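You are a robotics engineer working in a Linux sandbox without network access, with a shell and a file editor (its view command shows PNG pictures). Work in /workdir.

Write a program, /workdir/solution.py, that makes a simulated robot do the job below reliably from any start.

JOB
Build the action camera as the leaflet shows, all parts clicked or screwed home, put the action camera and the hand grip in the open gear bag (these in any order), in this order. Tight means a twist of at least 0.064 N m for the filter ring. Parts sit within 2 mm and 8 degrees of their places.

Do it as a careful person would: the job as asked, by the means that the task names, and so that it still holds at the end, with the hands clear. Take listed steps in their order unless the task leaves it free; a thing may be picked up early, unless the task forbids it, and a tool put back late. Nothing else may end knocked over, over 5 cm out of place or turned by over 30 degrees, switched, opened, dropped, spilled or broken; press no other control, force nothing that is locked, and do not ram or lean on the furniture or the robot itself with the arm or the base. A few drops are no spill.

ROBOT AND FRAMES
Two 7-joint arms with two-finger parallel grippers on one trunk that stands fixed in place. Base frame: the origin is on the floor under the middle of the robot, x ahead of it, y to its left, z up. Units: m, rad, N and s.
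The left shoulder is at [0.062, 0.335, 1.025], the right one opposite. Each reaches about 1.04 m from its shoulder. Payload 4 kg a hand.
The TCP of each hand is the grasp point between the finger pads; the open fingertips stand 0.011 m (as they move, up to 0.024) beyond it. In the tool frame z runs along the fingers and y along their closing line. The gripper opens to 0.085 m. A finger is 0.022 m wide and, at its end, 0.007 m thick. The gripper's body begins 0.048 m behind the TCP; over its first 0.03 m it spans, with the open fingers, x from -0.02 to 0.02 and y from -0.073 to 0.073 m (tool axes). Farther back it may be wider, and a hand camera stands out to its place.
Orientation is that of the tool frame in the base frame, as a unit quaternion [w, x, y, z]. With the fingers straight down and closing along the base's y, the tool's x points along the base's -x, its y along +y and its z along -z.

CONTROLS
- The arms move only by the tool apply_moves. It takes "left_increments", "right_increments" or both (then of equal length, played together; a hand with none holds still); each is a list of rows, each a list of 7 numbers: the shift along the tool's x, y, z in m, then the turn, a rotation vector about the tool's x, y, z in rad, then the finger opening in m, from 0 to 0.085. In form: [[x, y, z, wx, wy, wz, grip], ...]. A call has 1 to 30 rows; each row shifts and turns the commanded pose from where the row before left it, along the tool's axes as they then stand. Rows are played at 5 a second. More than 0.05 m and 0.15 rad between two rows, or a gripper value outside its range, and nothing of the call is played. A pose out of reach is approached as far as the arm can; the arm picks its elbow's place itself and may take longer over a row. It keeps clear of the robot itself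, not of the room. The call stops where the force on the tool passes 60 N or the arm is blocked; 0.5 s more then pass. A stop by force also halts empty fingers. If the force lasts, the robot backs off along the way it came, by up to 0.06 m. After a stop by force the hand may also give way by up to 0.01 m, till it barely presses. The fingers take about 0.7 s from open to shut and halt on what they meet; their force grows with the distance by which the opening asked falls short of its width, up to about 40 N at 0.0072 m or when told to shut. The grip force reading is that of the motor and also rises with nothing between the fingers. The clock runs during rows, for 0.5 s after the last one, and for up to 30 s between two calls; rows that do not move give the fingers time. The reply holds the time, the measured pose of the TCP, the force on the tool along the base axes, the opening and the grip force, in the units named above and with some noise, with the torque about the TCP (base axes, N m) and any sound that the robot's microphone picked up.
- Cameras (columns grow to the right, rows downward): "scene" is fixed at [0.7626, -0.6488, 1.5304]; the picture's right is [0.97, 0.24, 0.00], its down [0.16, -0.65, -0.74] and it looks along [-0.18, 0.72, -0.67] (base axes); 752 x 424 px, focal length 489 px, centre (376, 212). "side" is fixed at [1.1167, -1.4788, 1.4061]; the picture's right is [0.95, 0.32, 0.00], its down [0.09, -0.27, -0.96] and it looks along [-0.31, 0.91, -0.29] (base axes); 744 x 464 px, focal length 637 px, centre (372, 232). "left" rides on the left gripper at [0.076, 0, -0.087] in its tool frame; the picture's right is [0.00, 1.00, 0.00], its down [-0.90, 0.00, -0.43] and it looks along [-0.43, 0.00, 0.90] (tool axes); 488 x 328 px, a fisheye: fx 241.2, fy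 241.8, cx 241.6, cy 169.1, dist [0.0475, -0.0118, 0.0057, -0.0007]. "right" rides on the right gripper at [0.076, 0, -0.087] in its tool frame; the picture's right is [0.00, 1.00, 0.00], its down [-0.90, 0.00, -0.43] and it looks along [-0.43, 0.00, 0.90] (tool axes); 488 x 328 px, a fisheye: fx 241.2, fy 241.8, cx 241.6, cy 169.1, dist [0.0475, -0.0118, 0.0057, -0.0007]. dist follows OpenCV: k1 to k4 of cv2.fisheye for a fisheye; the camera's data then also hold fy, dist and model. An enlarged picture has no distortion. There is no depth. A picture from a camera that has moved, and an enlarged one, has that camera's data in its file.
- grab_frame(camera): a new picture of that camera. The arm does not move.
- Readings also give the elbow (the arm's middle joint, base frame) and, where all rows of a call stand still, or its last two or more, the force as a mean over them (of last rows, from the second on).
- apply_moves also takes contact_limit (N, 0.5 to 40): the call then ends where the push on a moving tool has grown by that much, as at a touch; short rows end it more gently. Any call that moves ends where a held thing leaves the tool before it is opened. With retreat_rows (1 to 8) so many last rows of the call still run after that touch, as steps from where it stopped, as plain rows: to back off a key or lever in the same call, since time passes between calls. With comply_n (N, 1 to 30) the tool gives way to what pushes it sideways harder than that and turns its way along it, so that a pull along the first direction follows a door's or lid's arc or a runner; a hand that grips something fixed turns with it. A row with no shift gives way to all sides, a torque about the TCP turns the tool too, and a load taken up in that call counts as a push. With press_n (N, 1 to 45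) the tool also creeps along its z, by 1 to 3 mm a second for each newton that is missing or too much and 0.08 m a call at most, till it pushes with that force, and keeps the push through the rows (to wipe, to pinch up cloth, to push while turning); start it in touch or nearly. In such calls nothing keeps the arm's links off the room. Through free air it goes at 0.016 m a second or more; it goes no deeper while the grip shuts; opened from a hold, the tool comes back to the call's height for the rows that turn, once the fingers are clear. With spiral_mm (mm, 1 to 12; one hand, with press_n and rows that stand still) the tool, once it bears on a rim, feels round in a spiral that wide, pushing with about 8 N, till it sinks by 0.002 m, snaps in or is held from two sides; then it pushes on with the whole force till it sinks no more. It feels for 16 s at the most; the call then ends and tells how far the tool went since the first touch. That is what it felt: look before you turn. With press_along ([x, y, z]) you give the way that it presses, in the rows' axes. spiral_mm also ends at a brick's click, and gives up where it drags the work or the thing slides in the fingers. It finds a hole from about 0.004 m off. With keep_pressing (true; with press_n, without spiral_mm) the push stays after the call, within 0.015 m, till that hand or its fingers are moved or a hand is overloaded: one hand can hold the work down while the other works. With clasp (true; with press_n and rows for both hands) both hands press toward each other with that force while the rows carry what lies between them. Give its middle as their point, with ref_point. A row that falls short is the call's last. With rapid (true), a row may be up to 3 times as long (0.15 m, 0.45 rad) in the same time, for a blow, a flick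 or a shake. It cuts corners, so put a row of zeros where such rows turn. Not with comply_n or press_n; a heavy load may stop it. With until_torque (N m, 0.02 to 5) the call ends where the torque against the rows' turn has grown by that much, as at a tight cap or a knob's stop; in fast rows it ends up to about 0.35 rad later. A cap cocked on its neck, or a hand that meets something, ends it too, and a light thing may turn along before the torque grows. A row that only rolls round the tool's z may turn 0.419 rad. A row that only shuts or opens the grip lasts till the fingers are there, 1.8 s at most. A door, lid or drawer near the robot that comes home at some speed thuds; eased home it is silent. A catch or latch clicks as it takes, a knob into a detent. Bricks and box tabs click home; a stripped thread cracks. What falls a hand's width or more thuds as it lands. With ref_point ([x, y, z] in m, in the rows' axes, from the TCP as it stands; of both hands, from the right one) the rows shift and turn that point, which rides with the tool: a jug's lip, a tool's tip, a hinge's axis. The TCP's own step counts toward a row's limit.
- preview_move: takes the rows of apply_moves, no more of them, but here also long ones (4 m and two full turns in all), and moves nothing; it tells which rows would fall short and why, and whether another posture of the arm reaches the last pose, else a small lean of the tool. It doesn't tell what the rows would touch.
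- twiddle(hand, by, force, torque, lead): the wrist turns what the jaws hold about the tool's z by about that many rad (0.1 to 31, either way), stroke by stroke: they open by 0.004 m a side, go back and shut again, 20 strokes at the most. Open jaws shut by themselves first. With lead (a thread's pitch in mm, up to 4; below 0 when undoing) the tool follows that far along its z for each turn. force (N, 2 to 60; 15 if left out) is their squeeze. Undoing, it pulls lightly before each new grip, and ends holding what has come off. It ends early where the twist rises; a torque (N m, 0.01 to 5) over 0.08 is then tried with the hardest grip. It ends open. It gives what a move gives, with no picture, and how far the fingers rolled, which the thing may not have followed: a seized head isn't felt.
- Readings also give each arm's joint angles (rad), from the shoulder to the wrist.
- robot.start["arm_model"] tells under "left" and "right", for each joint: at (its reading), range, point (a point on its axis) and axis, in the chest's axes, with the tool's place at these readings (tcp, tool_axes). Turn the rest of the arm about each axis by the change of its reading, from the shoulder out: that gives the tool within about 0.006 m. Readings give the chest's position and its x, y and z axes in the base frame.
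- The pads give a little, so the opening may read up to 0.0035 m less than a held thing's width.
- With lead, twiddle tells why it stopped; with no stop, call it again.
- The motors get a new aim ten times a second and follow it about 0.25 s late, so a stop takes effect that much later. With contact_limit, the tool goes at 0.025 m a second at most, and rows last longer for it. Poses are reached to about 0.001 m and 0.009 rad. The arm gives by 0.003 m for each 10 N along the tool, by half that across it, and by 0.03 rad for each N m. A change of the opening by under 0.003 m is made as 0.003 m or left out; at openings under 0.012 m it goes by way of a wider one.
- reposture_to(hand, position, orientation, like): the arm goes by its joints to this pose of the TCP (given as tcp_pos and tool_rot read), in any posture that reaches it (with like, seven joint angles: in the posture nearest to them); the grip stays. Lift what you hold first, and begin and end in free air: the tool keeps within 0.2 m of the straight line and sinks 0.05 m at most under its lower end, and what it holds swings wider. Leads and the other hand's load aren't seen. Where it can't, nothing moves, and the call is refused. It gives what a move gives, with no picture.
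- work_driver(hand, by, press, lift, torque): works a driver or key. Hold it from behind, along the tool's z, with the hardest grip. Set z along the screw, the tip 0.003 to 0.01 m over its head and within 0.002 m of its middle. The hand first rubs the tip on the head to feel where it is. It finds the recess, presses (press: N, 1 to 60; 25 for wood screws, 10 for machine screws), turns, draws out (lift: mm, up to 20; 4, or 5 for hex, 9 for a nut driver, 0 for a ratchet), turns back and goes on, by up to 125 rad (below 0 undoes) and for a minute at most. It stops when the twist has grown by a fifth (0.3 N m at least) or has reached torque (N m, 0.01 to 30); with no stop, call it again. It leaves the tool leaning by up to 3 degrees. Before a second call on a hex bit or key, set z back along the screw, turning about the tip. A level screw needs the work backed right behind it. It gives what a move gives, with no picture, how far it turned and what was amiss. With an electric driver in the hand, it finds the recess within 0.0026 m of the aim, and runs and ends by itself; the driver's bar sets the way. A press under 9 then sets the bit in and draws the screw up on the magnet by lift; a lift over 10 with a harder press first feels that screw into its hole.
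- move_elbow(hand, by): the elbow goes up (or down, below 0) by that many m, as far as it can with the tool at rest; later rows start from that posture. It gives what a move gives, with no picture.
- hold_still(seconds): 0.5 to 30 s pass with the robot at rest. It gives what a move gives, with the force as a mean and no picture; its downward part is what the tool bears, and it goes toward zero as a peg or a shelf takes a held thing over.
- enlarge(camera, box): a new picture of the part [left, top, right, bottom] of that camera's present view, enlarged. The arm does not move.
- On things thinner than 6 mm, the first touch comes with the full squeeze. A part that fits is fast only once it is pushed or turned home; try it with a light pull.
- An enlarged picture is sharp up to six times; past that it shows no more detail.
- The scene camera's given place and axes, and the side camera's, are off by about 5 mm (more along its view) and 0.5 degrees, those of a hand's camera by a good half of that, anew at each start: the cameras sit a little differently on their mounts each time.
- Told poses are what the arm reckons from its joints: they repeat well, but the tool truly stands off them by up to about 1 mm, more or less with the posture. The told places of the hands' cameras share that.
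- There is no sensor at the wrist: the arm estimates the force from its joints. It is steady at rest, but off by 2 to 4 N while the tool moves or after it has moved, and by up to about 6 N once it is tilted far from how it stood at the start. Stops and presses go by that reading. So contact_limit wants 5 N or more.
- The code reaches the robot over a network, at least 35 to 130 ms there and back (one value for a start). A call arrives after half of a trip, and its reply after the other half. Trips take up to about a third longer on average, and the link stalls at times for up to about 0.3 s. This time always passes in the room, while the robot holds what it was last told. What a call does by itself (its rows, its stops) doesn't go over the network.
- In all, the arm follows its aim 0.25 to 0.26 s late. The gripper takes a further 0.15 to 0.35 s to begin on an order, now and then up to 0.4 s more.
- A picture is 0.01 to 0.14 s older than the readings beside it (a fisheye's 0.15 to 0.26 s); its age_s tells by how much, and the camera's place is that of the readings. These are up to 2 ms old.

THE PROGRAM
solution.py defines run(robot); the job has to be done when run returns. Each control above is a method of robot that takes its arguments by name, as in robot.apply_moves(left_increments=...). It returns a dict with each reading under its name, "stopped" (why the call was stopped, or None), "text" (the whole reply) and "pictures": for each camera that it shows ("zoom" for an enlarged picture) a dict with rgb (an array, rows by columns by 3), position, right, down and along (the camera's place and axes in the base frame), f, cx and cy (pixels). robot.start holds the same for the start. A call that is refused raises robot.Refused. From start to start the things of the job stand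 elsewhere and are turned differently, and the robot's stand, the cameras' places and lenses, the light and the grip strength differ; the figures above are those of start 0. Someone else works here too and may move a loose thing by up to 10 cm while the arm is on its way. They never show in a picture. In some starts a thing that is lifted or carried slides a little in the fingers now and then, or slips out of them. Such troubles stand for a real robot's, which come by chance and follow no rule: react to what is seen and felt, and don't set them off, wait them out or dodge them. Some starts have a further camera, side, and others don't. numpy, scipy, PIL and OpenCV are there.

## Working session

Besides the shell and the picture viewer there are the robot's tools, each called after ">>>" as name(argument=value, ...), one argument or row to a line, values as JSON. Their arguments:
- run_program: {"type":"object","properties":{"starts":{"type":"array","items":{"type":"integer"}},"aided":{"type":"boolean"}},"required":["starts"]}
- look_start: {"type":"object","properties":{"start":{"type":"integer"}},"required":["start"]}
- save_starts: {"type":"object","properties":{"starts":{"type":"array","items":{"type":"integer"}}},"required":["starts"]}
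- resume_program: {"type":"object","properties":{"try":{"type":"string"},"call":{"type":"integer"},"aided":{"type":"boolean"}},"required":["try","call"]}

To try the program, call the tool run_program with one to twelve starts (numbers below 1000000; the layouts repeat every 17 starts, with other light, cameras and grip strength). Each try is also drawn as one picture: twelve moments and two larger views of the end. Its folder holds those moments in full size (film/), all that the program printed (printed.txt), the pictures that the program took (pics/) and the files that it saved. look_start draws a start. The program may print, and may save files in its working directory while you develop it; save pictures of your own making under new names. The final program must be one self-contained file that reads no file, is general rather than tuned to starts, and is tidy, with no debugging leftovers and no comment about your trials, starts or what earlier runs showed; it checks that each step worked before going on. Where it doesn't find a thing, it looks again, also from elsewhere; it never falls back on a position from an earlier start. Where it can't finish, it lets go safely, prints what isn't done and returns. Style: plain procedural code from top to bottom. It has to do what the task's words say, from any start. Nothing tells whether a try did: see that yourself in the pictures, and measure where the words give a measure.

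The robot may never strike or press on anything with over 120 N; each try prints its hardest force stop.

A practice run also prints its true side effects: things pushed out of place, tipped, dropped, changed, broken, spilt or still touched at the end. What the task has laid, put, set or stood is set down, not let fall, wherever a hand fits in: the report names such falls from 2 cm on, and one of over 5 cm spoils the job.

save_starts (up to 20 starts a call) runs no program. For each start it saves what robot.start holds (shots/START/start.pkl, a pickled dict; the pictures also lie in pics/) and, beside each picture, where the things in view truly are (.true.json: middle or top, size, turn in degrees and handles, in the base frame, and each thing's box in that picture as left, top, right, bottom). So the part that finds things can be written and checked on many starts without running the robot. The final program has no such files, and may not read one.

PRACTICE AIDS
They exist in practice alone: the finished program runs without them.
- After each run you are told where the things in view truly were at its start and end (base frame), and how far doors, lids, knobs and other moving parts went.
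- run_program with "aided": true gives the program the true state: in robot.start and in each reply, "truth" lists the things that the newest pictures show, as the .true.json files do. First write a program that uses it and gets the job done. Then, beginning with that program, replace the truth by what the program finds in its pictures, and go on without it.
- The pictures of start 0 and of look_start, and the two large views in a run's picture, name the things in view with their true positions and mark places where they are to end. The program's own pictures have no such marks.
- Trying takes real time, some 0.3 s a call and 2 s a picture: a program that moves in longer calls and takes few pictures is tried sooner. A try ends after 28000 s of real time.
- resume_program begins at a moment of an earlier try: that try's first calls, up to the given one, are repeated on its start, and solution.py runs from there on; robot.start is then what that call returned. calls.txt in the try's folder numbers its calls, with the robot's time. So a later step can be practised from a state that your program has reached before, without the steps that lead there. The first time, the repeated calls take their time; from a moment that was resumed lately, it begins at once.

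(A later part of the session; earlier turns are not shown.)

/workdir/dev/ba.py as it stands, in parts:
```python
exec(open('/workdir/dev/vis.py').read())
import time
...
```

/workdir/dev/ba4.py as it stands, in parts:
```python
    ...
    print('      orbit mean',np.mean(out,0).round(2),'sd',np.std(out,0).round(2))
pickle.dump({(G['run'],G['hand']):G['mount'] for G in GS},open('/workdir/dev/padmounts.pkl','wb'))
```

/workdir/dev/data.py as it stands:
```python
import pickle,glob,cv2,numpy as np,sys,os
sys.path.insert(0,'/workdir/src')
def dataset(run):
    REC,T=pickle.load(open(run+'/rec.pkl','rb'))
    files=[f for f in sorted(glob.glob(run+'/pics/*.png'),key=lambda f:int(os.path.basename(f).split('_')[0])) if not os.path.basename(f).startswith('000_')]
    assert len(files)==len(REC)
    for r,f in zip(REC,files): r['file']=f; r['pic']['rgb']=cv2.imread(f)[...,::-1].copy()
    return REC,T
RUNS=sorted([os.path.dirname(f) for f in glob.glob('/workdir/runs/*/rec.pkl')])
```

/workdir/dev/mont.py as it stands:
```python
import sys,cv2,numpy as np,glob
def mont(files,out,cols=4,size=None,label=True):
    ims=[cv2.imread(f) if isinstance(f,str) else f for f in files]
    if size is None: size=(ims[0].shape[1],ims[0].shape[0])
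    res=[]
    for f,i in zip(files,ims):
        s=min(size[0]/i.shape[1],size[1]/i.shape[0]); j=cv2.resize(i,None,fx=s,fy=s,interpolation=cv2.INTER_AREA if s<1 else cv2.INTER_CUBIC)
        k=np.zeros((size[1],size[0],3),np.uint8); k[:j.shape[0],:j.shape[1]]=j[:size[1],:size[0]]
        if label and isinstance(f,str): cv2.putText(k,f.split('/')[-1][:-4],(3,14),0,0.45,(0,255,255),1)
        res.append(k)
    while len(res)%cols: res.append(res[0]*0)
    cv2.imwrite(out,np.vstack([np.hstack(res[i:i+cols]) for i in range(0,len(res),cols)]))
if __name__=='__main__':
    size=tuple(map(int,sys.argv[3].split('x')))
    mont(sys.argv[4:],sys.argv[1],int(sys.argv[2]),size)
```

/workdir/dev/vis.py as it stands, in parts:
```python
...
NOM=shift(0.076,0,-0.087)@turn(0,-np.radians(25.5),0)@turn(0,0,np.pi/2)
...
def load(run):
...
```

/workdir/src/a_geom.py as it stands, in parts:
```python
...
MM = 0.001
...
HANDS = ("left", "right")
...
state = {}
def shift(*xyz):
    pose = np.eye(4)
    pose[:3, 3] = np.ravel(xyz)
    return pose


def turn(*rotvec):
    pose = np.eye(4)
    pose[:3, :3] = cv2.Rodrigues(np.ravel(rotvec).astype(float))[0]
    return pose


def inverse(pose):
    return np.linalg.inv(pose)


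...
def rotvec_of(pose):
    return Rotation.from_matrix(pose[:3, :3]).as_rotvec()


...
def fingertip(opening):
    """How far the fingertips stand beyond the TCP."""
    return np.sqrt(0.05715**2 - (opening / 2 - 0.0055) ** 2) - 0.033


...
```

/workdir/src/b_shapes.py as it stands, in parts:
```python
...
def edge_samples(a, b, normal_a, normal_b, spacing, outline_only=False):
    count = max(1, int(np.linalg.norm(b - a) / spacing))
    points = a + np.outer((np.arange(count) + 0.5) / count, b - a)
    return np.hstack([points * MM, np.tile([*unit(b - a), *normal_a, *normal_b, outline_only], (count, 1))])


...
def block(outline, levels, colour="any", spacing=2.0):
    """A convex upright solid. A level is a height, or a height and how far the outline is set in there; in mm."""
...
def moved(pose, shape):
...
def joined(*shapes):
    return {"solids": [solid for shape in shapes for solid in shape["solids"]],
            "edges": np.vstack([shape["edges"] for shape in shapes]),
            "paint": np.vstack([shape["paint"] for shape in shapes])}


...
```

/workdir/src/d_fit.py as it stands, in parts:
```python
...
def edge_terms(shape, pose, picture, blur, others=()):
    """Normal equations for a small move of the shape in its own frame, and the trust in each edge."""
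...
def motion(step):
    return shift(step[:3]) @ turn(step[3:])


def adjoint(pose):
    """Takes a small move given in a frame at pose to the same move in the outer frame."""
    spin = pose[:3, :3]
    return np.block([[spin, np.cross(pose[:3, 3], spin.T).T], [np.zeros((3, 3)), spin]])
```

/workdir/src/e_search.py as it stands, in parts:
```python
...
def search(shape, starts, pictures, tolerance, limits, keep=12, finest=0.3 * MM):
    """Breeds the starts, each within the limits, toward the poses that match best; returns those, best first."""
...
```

View /tmp/m.png

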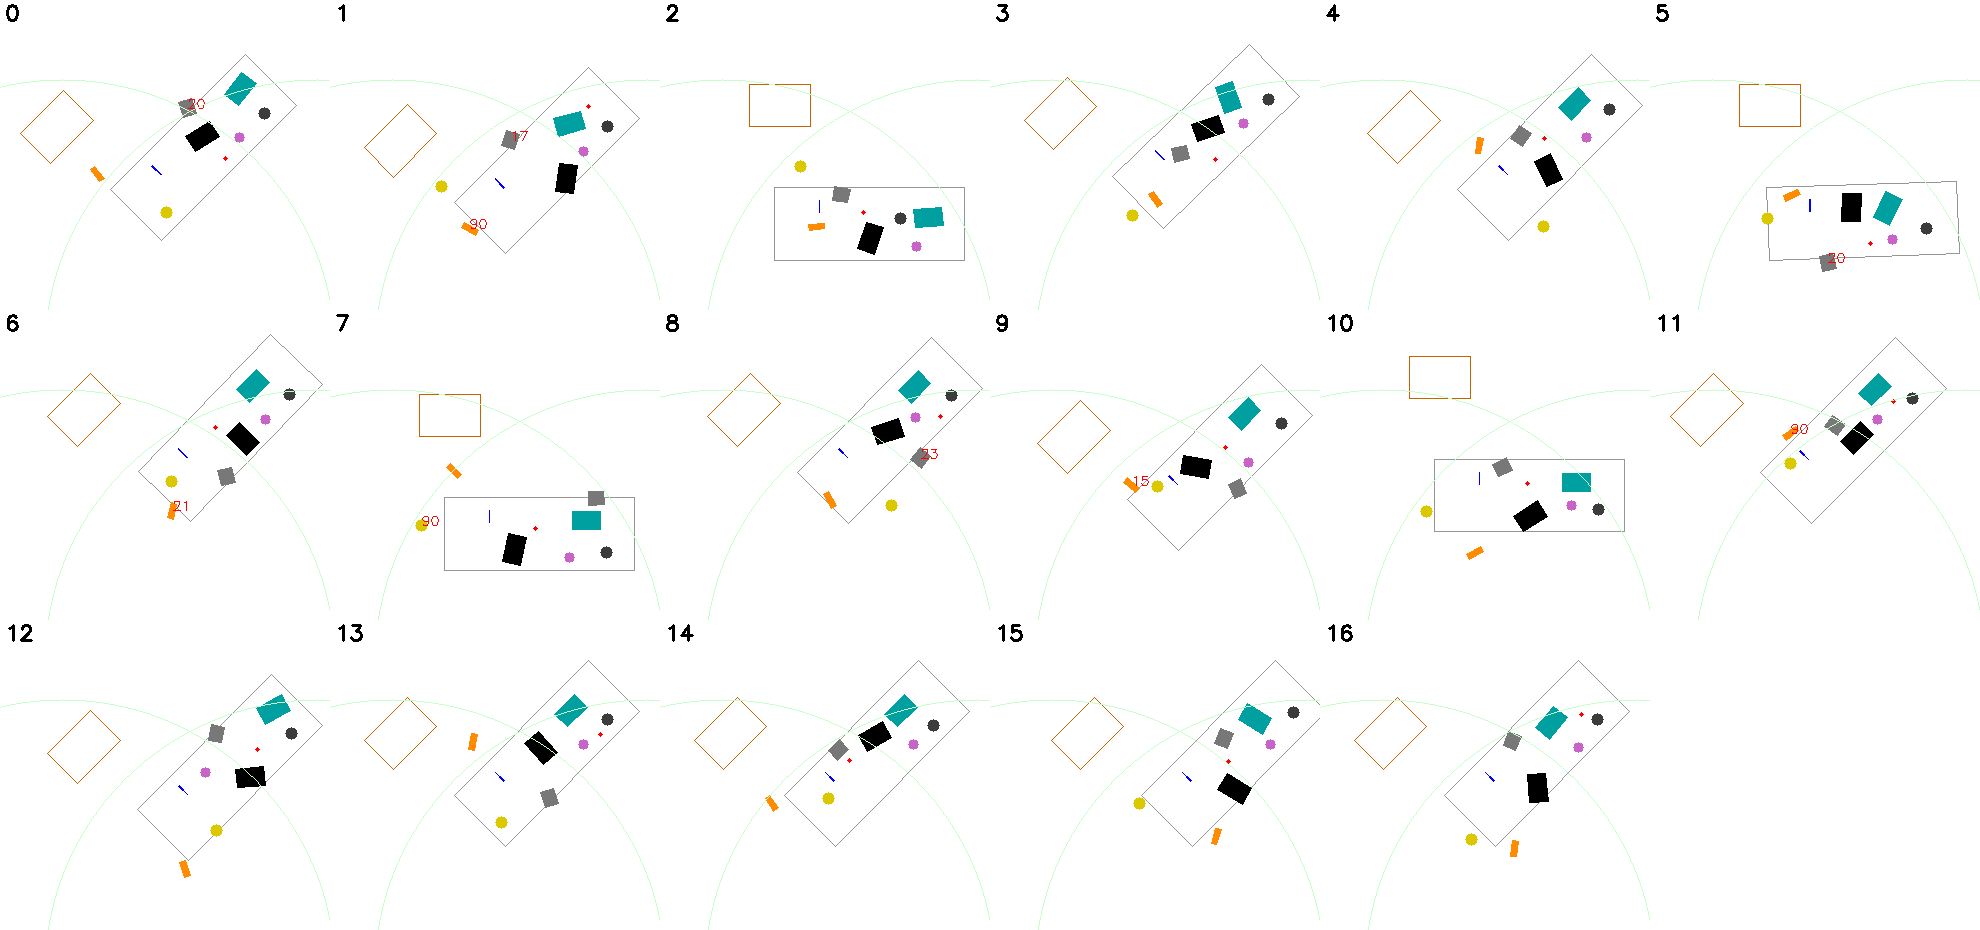

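>>> run_program(
  starts=[26,27,28,29,30,31,32,33],
  aided=true,
)

```text
start 26: the program ran to its end; ended at 159 s after 118 calls; force stops 0; side effects: none; picture: runs/014_start26/film.png
truly, at the start (base frame, m): action camera middle [0.575, -0.042, 0.756], turned -101.0 degrees; memory card middle [0.541, 0.018, 0.761], turned -45.0 degrees; camera battery middle [0.528, 0.128, 0.756], turned 139.0 degrees; lens module middle [0.519, -0.151, 0.767], turned -67.0 degrees; front cover middle [0.714, -0.17, 0.76], turned -45.0 degrees; filter ring middle [0.588, -0.18, 0.754], turned 83.0 degrees; lens cap middle [0.691, -0.267, 0.754], turned -45.0 degrees; shutter cap middle [0.626, -0.121, 0.753], turned -26.0 degrees; open gear bag middle [0.654, 0.28, 0.794]; hand grip middle [0.524, 0.06, 0.798], turned 81.0 degrees; small work board middle [0.601, -0.106, 0.749], turned -45.0 degrees
truly, at the end (base frame, m): action camera middle [0.575, -0.042, 0.756], turned -101.0 degrees; memory card middle [0.541, 0.018, 0.761], turned -45.0 degrees; camera battery middle [0.528, 0.128, 0.756], turned 139.0 degrees; lens module middle [0.519, -0.151, 0.767], turned -67.0 degrees; front cover middle [0.714, -0.17, 0.76], turned -45.0 degrees; filter ring middle [0.588, -0.18, 0.754], turned 83.0 degrees; lens cap middle [0.691, -0.267, 0.754], turned -45.0 degrees; shutter cap middle [0.626, -0.121, 0.753], turned -26.0 degrees; open gear bag middle [0.654, 0.28, 0.794]; hand grip middle [0.524, 0.06, 0.798], turned 81.0 degrees; cabin door lever middle [0.608, 0.624, 1.021], turned to -0.0 degrees (shut 0.0, open 40.0); cabin door middle [0.404, 0.828, 0.999], turned to 0.0 degrees (shut 0.0, open 100.0)
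truly, parts that move: cabin door lever turns from 0 (shut) to 40 (open) degrees: -0 at the start, -0 to -0 on the way, -0 at the end; cabin door turns from 0 (shut) to 100 (open) degrees: 0 at the start, 0 to 0 on the way, 0 at the end
47 pictures 158.6

start 27: the program ran to its end; ended at 160 s after 118 calls; force stops 0; side effects: none; picture: runs/014_start27/film.png
truly, at the start (base frame, m): action camera middle [0.446, -0.054, 0.756], turned 122.0 degrees; memory card middle [0.545, 0.08, 0.761], turned -90.0 degrees; camera battery middle [0.349, 0.092, 0.752], turned -150.0 degrees; lens module middle [0.575, 0.02, 0.767], turned 24.0 degrees; front cover middle [0.535, -0.175, 0.76], turned -90.0 degrees; filter ring middle [0.475, -0.162, 0.754], turned -136.0 degrees; lens cap middle [0.465, -0.234, 0.754], turned 17.0 degrees; shutter cap middle [0.532, -0.045, 0.753], turned 151.0 degrees; open gear bag middle [0.81, 0.185, 0.794]; hand grip middle [0.458, 0.221, 0.789], turned -173.0 degrees; small work board middle [0.5, -0.05, 0.749], turned -90.0 degrees
truly, at the end (base frame, m): action camera middle [0.446, -0.054, 0.756], turned 122.0 degrees; memory card middle [0.545, 0.08, 0.761], turned -90.0 degrees; camera battery middle [0.349, 0.092, 0.752], turned -150.0 degrees; lens module middle [0.575, 0.02, 0.767], turned 24.0 degrees; front cover middle [0.535, -0.175, 0.76], turned -90.0 degrees; filter ring middle [0.475, -0.162, 0.754], turned -136.0 degrees; lens cap middle [0.465, -0.234, 0.754], turned 17.0 degrees; shutter cap middle [0.532, -0.045, 0.753], turned 151.0 degrees; open gear bag middle [0.81, 0.185, 0.794]; hand grip middle [0.458, 0.221, 0.789], turned -173.0 degrees
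truly, parts that move: cabin door lever turns from 0 (shut) to 40 (open) degrees: -0 at the start, -0 to -0 on the way, -0 at the end
47 pictures 160.2

start 28: the program ran to its end; ended at 160 s after 118 calls; force stops 0; side effects: none; picture: runs/014_start28/film.png
truly, at the start (base frame, m): action camera middle [0.652, -0.044, 0.756], turned -45.0 degrees; memory card middle [0.606, 0.094, 0.761], turned -45.0 degrees; camera battery middle [0.664, 0.13, 0.747], turned 37.0 degrees; lens module middle [0.685, 0.013, 0.767], turned -37.0 degrees; front cover middle [0.779, -0.093, 0.76], turned -45.0 degrees; filter ring middle [0.699, -0.098, 0.754], turned -18.0 degrees; lens cap middle [0.756, -0.19, 0.754], turned -45.0 degrees; shutter cap middle [0.747, -0.142, 0.753], turned -166.0 degrees; open gear bag middle [0.725, 0.35, 0.794]; hand grip middle [0.584, 0.129, 0.798], turned 146.0 degrees
truly, at the end (base frame, m): action camera middle [0.652, -0.044, 0.756], turned -45.0 degrees; memory card middle [0.606, 0.094, 0.761], turned -45.0 degrees; camera battery middle [0.664, 0.13, 0.747], turned 37.0 degrees; lens module middle [0.685, 0.013, 0.767], turned -37.0 degrees; front cover middle [0.779, -0.093, 0.76], turned -45.0 degrees; filter ring middle [0.699, -0.098, 0.754], turned -18.0 degrees; lens cap middle [0.756, -0.19, 0.754], turned -45.0 degrees; shutter cap middle [0.747, -0.142, 0.753], turned -166.0 degrees; open gear bag middle [0.725, 0.35, 0.794]; hand grip middle [0.584, 0.129, 0.798], turned 146.0 degrees
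truly, parts that move: cabin door lever turns from 0 (shut) to 40 (open) degrees: -0 at the start, -0 to -0 on the way, -0 at the end
47 pictures 159.6

start 29: the program ran to its end; ended at 169 s after 119 calls; force stops 0; side effects: none; picture: runs/014_start29/film.png
truly, at the start (base frame, m): action camera middle [0.575, -0.159, 0.756], turned -85.0 degrees; memory card middle [0.541, 0.018, 0.761], turned -45.0 degrees; camera battery middle [0.334, 0.013, 0.752], turned -71.0 degrees; lens module middle [0.689, -0.07, 0.767], turned 80.0 degrees; front cover middle [0.753, -0.22, 0.76], turned 120.0 degrees; filter ring middle [0.587, -0.041, 0.754], turned -153.0 degrees; lens cap middle [0.691, -0.267, 0.754], turned -45.0 degrees; shutter cap middle [0.648, -0.178, 0.753], turned -77.0 degrees; open gear bag middle [0.654, 0.28, 0.794]; hand grip middle [0.435, -0.071, 0.798], turned -159.0 degrees
truly, at the end (base frame, m): action camera middle [0.575, -0.159, 0.756], turned -85.0 degrees; memory card middle [0.541, 0.018, 0.761], turned -45.0 degrees; camera battery middle [0.334, 0.013, 0.752], turned -71.0 degrees; lens module middle [0.689, -0.07, 0.767], turned 80.0 degrees; front cover middle [0.753, -0.22, 0.76], turned 120.0 degrees; filter ring middle [0.587, -0.041, 0.754], turned -153.0 degrees; lens cap middle [0.691, -0.267, 0.754], turned -45.0 degrees; shutter cap middle [0.648, -0.178, 0.753], turned -77.0 degrees; open gear bag middle [0.654, 0.28, 0.794]; hand grip middle [0.435, -0.071, 0.798], turned -159.0 degrees; cabin door lever middle [0.608, 0.624, 1.021], turned to -0.0 degrees (shut 0.0, open 40.0); cabin door middle [0.404, 0.828, 0.999], turned to 0.0 degrees (shut 0.0, open 100.0)
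truly, parts that move: cabin door lever turns from 0 (shut) to 40 (open) degrees: -0 at the start, -0 to -0 on the way, -0 at the end; cabin door turns from 0 (shut) to 100 (open) degrees: 0 at the start, 0 to 0 on the way, 0 at the end
short left 0.0163 [ 0.75 -0.78  1.9   2.01] [0.77, 1.203, 0.182, 0.023, -0.178, 1.861, -2.0]
47 pictures 168.8

start 30: the program ran to its end; ended at 178 s after 118 calls; force stops 0; side effects: none; picture: runs/014_start30/film.png
truly, at the start (base frame, m): action camera middle [0.652, -0.055, 0.756], turned -138.0 degrees; memory card middle [0.576, 0.053, 0.761], turned -45.0 degrees; camera battery middle [0.667, 0.124, 0.752], turned -100.0 degrees; lens module middle [0.52, -0.078, 0.767], turned -72.0 degrees; front cover middle [0.75, -0.134, 0.76], turned -45.0 degrees; filter ring middle [0.661, -0.166, 0.754], turned -45.0 degrees; lens cap middle [0.726, -0.231, 0.754], turned -45.0 degrees; shutter cap middle [0.687, -0.213, 0.753], turned -128.0 degrees; open gear bag middle [0.69, 0.315, 0.794]; hand grip middle [0.457, 0.05, 0.798], turned -78.0 degrees
truly, at the end (base frame, m): action camera middle [0.652, -0.055, 0.756], turned -138.0 degrees; memory card middle [0.576, 0.053, 0.761], turned -45.0 degrees; camera battery middle [0.667, 0.124, 0.752], turned -100.0 degrees; lens module middle [0.52, -0.078, 0.767], turned -72.0 degrees; front cover middle [0.75, -0.134, 0.76], turned -45.0 degrees; filter ring middle [0.661, -0.166, 0.754], turned -45.0 degrees; lens cap middle [0.726, -0.231, 0.754], turned -45.0 degrees; shutter cap middle [0.687, -0.213, 0.753], turned -128.0 degrees; open gear bag middle [0.69, 0.315, 0.794]; hand grip middle [0.457, 0.05, 0.798], turned -78.0 degrees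; cabin door lever middle [0.644, 0.66, 1.021], turned to -0.0 degrees (shut 0.0, open 40.0)
truly, parts that move: cabin door lever turns from 0 (shut) to 40 (open) degrees: -0 at the start, -0 to -0 on the way, -0 at the end
47 pictures 178.4

start 31: the program ran to its end; ended at 163 s after 118 calls; force stops 0; side effects: none; picture: runs/014_start31/film.png
truly, at the start (base frame, m): action camera middle [0.682, -0.066, 0.756], turned -61.0 degrees; memory card middle [0.576, 0.053, 0.761], turned -45.0 degrees; camera battery middle [0.507, 0.206, 0.752], turned 124.0 degrees; lens module middle [0.647, 0.03, 0.767], turned -136.0 degrees; front cover middle [0.75, -0.134, 0.76], turned -45.0 degrees; filter ring middle [0.661, -0.166, 0.754], turned -45.0 degrees; lens cap middle [0.711, -0.219, 0.754], turned -145.0 degrees; shutter cap middle [0.62, 0.002, 0.753], turned 142.0 degrees; open gear bag middle [0.69, 0.315, 0.794]; hand grip middle [0.52, 0.057, 0.798], turned -78.0 degrees; small work board middle [0.636, -0.071, 0.749], turned -45.0 degrees
truly, at the end (base frame, m): action camera middle [0.682, -0.066, 0.756], turned -61.0 degrees; memory card middle [0.576, 0.053, 0.761], turned -45.0 degrees; camera battery middle [0.507, 0.206, 0.752], turned 124.0 degrees; lens module middle [0.647, 0.03, 0.767], turned -136.0 degrees; front cover middle [0.75, -0.134, 0.76], turned -45.0 degrees; filter ring middle [0.661, -0.166, 0.754], turned -45.0 degrees; lens cap middle [0.711, -0.219, 0.754], turned -145.0 degrees; shutter cap middle [0.62, 0.002, 0.753], turned 142.0 degrees; open gear bag middle [0.69, 0.315, 0.794]; hand grip middle [0.52, 0.057, 0.798], turned -78.0 degrees; cabin door lever middle [0.644, 0.66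, 1.021], turned to -0.0 degrees (shut 0.0, open 40.0)
truly, parts that move: cabin door lever turns from 0 (shut) to 40 (open) degrees: -0 at the start, -0 to -0 on the way, -0 at the end
47 pictures 162.7

start 32: the program ran to its end; ended at 159 s after 118 calls; force stops 0; side effects: none; picture: runs/014_start32/film.png
truly, at the start (base frame, m): action camera middle [0.544, -0.144, 0.756], turned 59.0 degrees; memory card middle [0.576, -0.018, 0.761], turned -45.0 degrees; camera battery middle [0.419, -0.095, 0.752], turned 73.0 degrees; lens module middle [0.677, -0.116, 0.767], turned 69.0 degrees; front cover middle [0.728, -0.197, 0.76], turned 59.0 degrees; filter ring middle [0.661, -0.237, 0.754], turned -45.0 degrees; lens cap middle [0.746, -0.299, 0.754], turned -103.0 degrees; shutter cap middle [0.617, -0.127, 0.753], turned -38.0 degrees; open gear bag middle [0.69, 0.244, 0.794]; hand grip middle [0.505, 0.107, 0.789], turned 81.0 degrees; small work board middle [0.636, -0.141, 0.749], turned -45.0 degrees
truly, at the end (base frame, m): action camera middle [0.544, -0.144, 0.756], turned 59.0 degrees; memory card middle [0.576, -0.018, 0.761], turned -45.0 degrees; camera battery middle [0.419, -0.095, 0.752], turned 73.0 degrees; lens module middle [0.677, -0.116, 0.767], turned 69.0 degrees; front cover middle [0.728, -0.197, 0.76], turned 59.0 degrees; filter ring middle [0.661, -0.237, 0.754], turned -45.0 degrees; lens cap middle [0.746, -0.299, 0.754], turned -103.0 degrees; shutter cap middle [0.617, -0.127, 0.753], turned -38.0 degrees; open gear bag middle [0.69, 0.244, 0.794]; hand grip middle [0.505, 0.107, 0.789], turned 81.0 degrees; cabin door lever middle [0.644, 0.589, 1.021], turned to -0.0 degrees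 (shut 0.0, open 40.0); cabin door middle [0.439, 0.793, 0.999], turned to 0.0 degrees (shut 0.0, open 100.0)
truly, parts that move: cabin door lever turns from 0 (shut) to 40 (open) degrees: -0 at the start, -0 to -0 on the way, -0 at the end; cabin door turns from 0 (shut) to 100 (open) degrees: 0 at the start, 0 to 0 on the way, 0 at the end
47 pictures 158.8

start 33: the program ran to its end; ended at 174 s after 120 calls; force stops 0; side effects: none; picture: runs/014_start33/film.png
truly, at the start (base frame, m): action camera middle [0.547, -0.073, 0.756], turned -175.0 degrees; memory card middle [0.576, 0.053, 0.761], turned -45.0 degrees; camera battery middle [0.387, -0.012, 0.752], turned -96.0 degrees; lens module middle [0.67, -0.006, 0.767], turned -111.0 degrees; front cover middle [0.718, -0.109, 0.76], turned 140.0 degrees; filter ring middle [0.654, -0.179, 0.754], turned -104.0 degrees; lens cap middle [0.726, -0.231, 0.754], turned -45.0 degrees; shutter cap middle [0.739, -0.189, 0.753], turned 35.0 degrees; open gear bag middle [0.69, 0.315, 0.794]; hand grip middle [0.412, 0.101, 0.789], turned 147.0 degrees; small work board middle [0.636, -0.071, 0.749], turned -45.0 degrees
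truly, at the end (base frame, m): action camera middle [0.547, -0.073, 0.756], turned -175.0 degrees; memory card middle [0.576, 0.053, 0.761], turned -45.0 degrees; camera battery middle [0.387, -0.012, 0.752], turned -96.0 degrees; lens module middle [0.67, -0.006, 0.767], turned -111.0 degrees; front cover middle [0.718, -0.109, 0.76], turned 140.0 degrees; filter ring middle [0.654, -0.179, 0.754], turned -104.0 degrees; lens cap middle [0.726, -0.231, 0.754], turned -45.0 degrees; shutter cap middle [0.739, -0.189, 0.753], turned 35.0 degrees; open gear bag middle [0.69, 0.315, 0.794]; hand grip middle [0.412, 0.101, 0.789], turned 147.0 degrees; cabin door lever middle [0.644, 0.66, 1.021], turned to -0.0 degrees (shut 0.0, open 40.0)
truly, parts that move: cabin door lever turns from 0 (shut) to 40 (open) degrees: -0 at the start, -0 to -0 on the way, -0 at the end
47 pictures 174.3
```

```bash
cd /workdir; cat > dev/padcal.py <<'E'
exec(open('/workdir/dev/vis.py').read())
def pads(w,hw=10.97,L=37.42,T=6.61,r=4.9,dz=0,dw=0,s=1.55):
    a=np.linspace(0,np.pi/2,5); c=np.c_[hw-r+r*np.cos(a),-r+r*np.sin(a)]
    out=np.vstack([[(-hw,-L),(hw,-L)],c,(c*(-1,1))[::-1]])
    b=block(out,[0,T-s,T],'dark',1.0); e=b['edges']
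    e=e[~((e[:,1]<(-L+0.01)*MM)&(e[:,2]<(T-s-0.01)*MM)&(np.abs(e[:,0])<(hw-0.01)*MM))]
    side=[edge_samples(np.array([x*hw,-L,0]),np.array([x*hw,-L,T]),np.array([x,0,0]),np.array([0,-1,0]),1.0) for x in(1,-1)]
    one=moved(shift(0,w/2+(T+dw)*MM,fingertip(w)+dz*MM)@turn(np.pi/2,0,0),dict(b,edges=np.vstack([e,*side])))
    return joined(one,moved(turn(0,0,np.pi),one))
out={}
for run in RUNS:
    R,T=load(run)
    for h in HANDS:
        ps=[dict(r,tool=np.eye(4),free=np.ones((488,488),bool)) for r in R if r['tag']=='pads' and r['hand']==h]
        if len(ps)<4: continue
        p=ps[2]; g=np.arange(-8,8.1,1.5)*MM
        st=np.array([shift(NOM[:3,:3]@[x,y,z]) for x in g for y in g for z in(-0.005,0,0.005)])
        Q=search(pads(p['w']),st,[p],0.001,np.array([2,2,4,10,10,10])*MM)[0]
        M=inverse(Q)@NOM
        for b in (3,2,2,1.5,1.5,1,1,1,1):
            state['mount'][h]=M; H=np.zeros((6,6)); g=np.zeros(6); q=[]
            for p in ps:
                hh,gg,t=edge_terms(pads(p['w']),np.eye(4),p,b); A=-adjoint(M); H+=A.T@hh@A; g+=A.T@gg; q.append(t.mean())
            L=np.diag(1/np.array([0.004]*3+[0.006]*3)**2); E=inverse(NOM)@M
            M=M@motion(np.linalg.solve(H+L,g-L@np.r_[E[:3,3],rotvec_of(E)]))
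        E=inverse(NOM)@M; out[run,h]=M
        print(run[-2:],h,np.round(q,2),(E[:3,3]*1000).round(1),np.degrees(rotvec_of(E)).round(2))
pickle.dump(out,open('/workdir/dev/padmounts.pkl','wb'))
E
time python3 dev/padcal.py
```

```text
17 left [0.82 0.86 0.88 0.87] [-2.   0.6 -2.3] [-0.08 -0.36 -0.23]
17 right [0.74 0.83 0.86 0.83] [ 0.6  1.7 -3. ] [-0.13 -0.31  0.11]
18 left [0.88 0.75 0.86 0.86] [-0.   0.5  5.9] [-0.03 -0.25 -0.28]
18 right [0.83 0.75 0.9  0.72] [-1.6 -0.4  3.1] [ 0.09  0.07 -0.2 ]
19 left [0.88 0.89 0.89 0.91] [-0.5 -2.6  0.2] [-0.16  0.15 -0.09]
19 right [0.84 0.9  0.91 0.92] [ 1.9  0.1 -2.9] [-0.01  0.05 -0.28]
20 left [0.8  0.93 0.87 0.67] [ 2.4 -0.7 -0.9] [-0.03 -0.27 -0.41]
20 right [0.88 0.93 0.93 0.53] [-0.1  0.  -1.2] [0.38 0.08 0.41]
21 left [0.88 0.83 0.73 0.75] [-1.7 -1.2 -1. ] [-0.03  0.05  0.07]
21 right [0.89 0.89 0.78 0.68] [-2.   1.7  0.3] [ 0.09 -0.15  0.09]
22 left [0.76 0.89 0.86 0.9 ] [-0.5  0.5 -3.3] [ 0.1  -0.08  0.05]
22 right [0.87 0.88 0.92 0.66] [-1.5  1.7 -4.2] [-0.18 -0.11 -0.14]
23 left [0.77 0.83 0.93 0.88] [-0.4  1.7 -1.7] [ 0.31  0.18 -0.1 ]
23 right [0.89 0.81 0.95 0.93] [-0.3  0.3  5. ] [ 0.2  -0.15  0.22]
24 left [0.79 0.87 0.93 0.91] [ 1.7 -2.8 -3.1] [-0.11  0.33  0.08]
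24 right [0.9  0.84 0.94 0.46] [ 0.6  1.6 -0.8] [ 0.03 -0.17  0.02]
25 left [0.86 0.83 0.9  0.84] [ 1.2 -1.7 -4.2] [0.07 0.06 0.19]
25 right [0.8  0.88 0.84 0.87] [2.9 2.3 1.2] [ 0.05 -0.02  0.2 ]
26 left [0.89 0.9  0.7  0.78] [-1.8  2.2  6.4] [-0.11 -0.02 -0.03]
26 right [0.84 0.91 0.77 0.74] [ 3.3 -1.4  1.5] [0.02 0.15 0.04]
27 left [0.85 0.92 0.87 0.92] [ 0.5 -0.2  0.9] [ 0.48 -0.11 -0.19]
27 right [0.79 0.85 0.91 0.74] [ 1.5  0.1 -2.5] [ 0.18 -0.12  0.32]
28 left [0.83 0.83 0.89 0.9 ] [-1.  -1.   1.7] [ 0.01 -0.12 -0.09]
28 right [0.89 0.89 0.91 0.87] [-1.2  0.1  6.9] [-0.04  0.1  -0.08]
29 left [0.84 0.85 0.82 0.88] [-0.3  3.2  2.8] [-0.21 -0.23 -0.01]
29 right [0.87 0.92 0.88 0.88] [-3.3 -0.4 -0.7] [-0.13  0.14 -0.22]
30 left [0.77 0.87 0.87 0.88] [-0.9 -0.2 -3.3] [ 0.11 -0.05 -0.18]
30 right [0.88 0.79 0.92 0.67] [-3.2 -2.4 -3.6] [0.22 0.05 0.07]
31 left [0.82 0.81 0.82 0.89] [ 1.6 -1.8  2.5] [-0.14 -0.08  0.07]
31 right [0.89 0.85 0.87 0.84] [-1.2 -0.8 -1.4] [-0.08 -0.02 -0.17]
32 left [0.79 0.83 0.69 0.87] [-4.6 -0.7 -2.3] [-0.07  0.17 -0.19]
32 right [0.76 0.87 0.73 0.88] [ 1.2  2.4 -0. ] [ 0.02  0.11 -0.13]
33 left [0.83 0.79 0.83 0.76] [0.8 2.1 1.5] [ 0.17 -0.25 -0.16]
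33 right [0.89 0.81 0.92 0.9 ] [-3.4 -1.  -2.2] [-0.18  0.01  0.02]
real	0m21.969s
user	0m21.769s
sys	0m0.475s
```

```bash
cd /workdir; cat > dev/m1.py <<'E'
exec(open('/workdir/dev/vis.py').read())
ims=[]
for run in RUNS[9:13]:
    R,T=dataset(run)
    ims+=[r['pic']['rgb'][...,::-1] for r in R if r['tag'].startswith('tile')]
mont(ims,'/tmp/m.png',4)
E
python3 dev/m1.py
```

```text
(no output)
```

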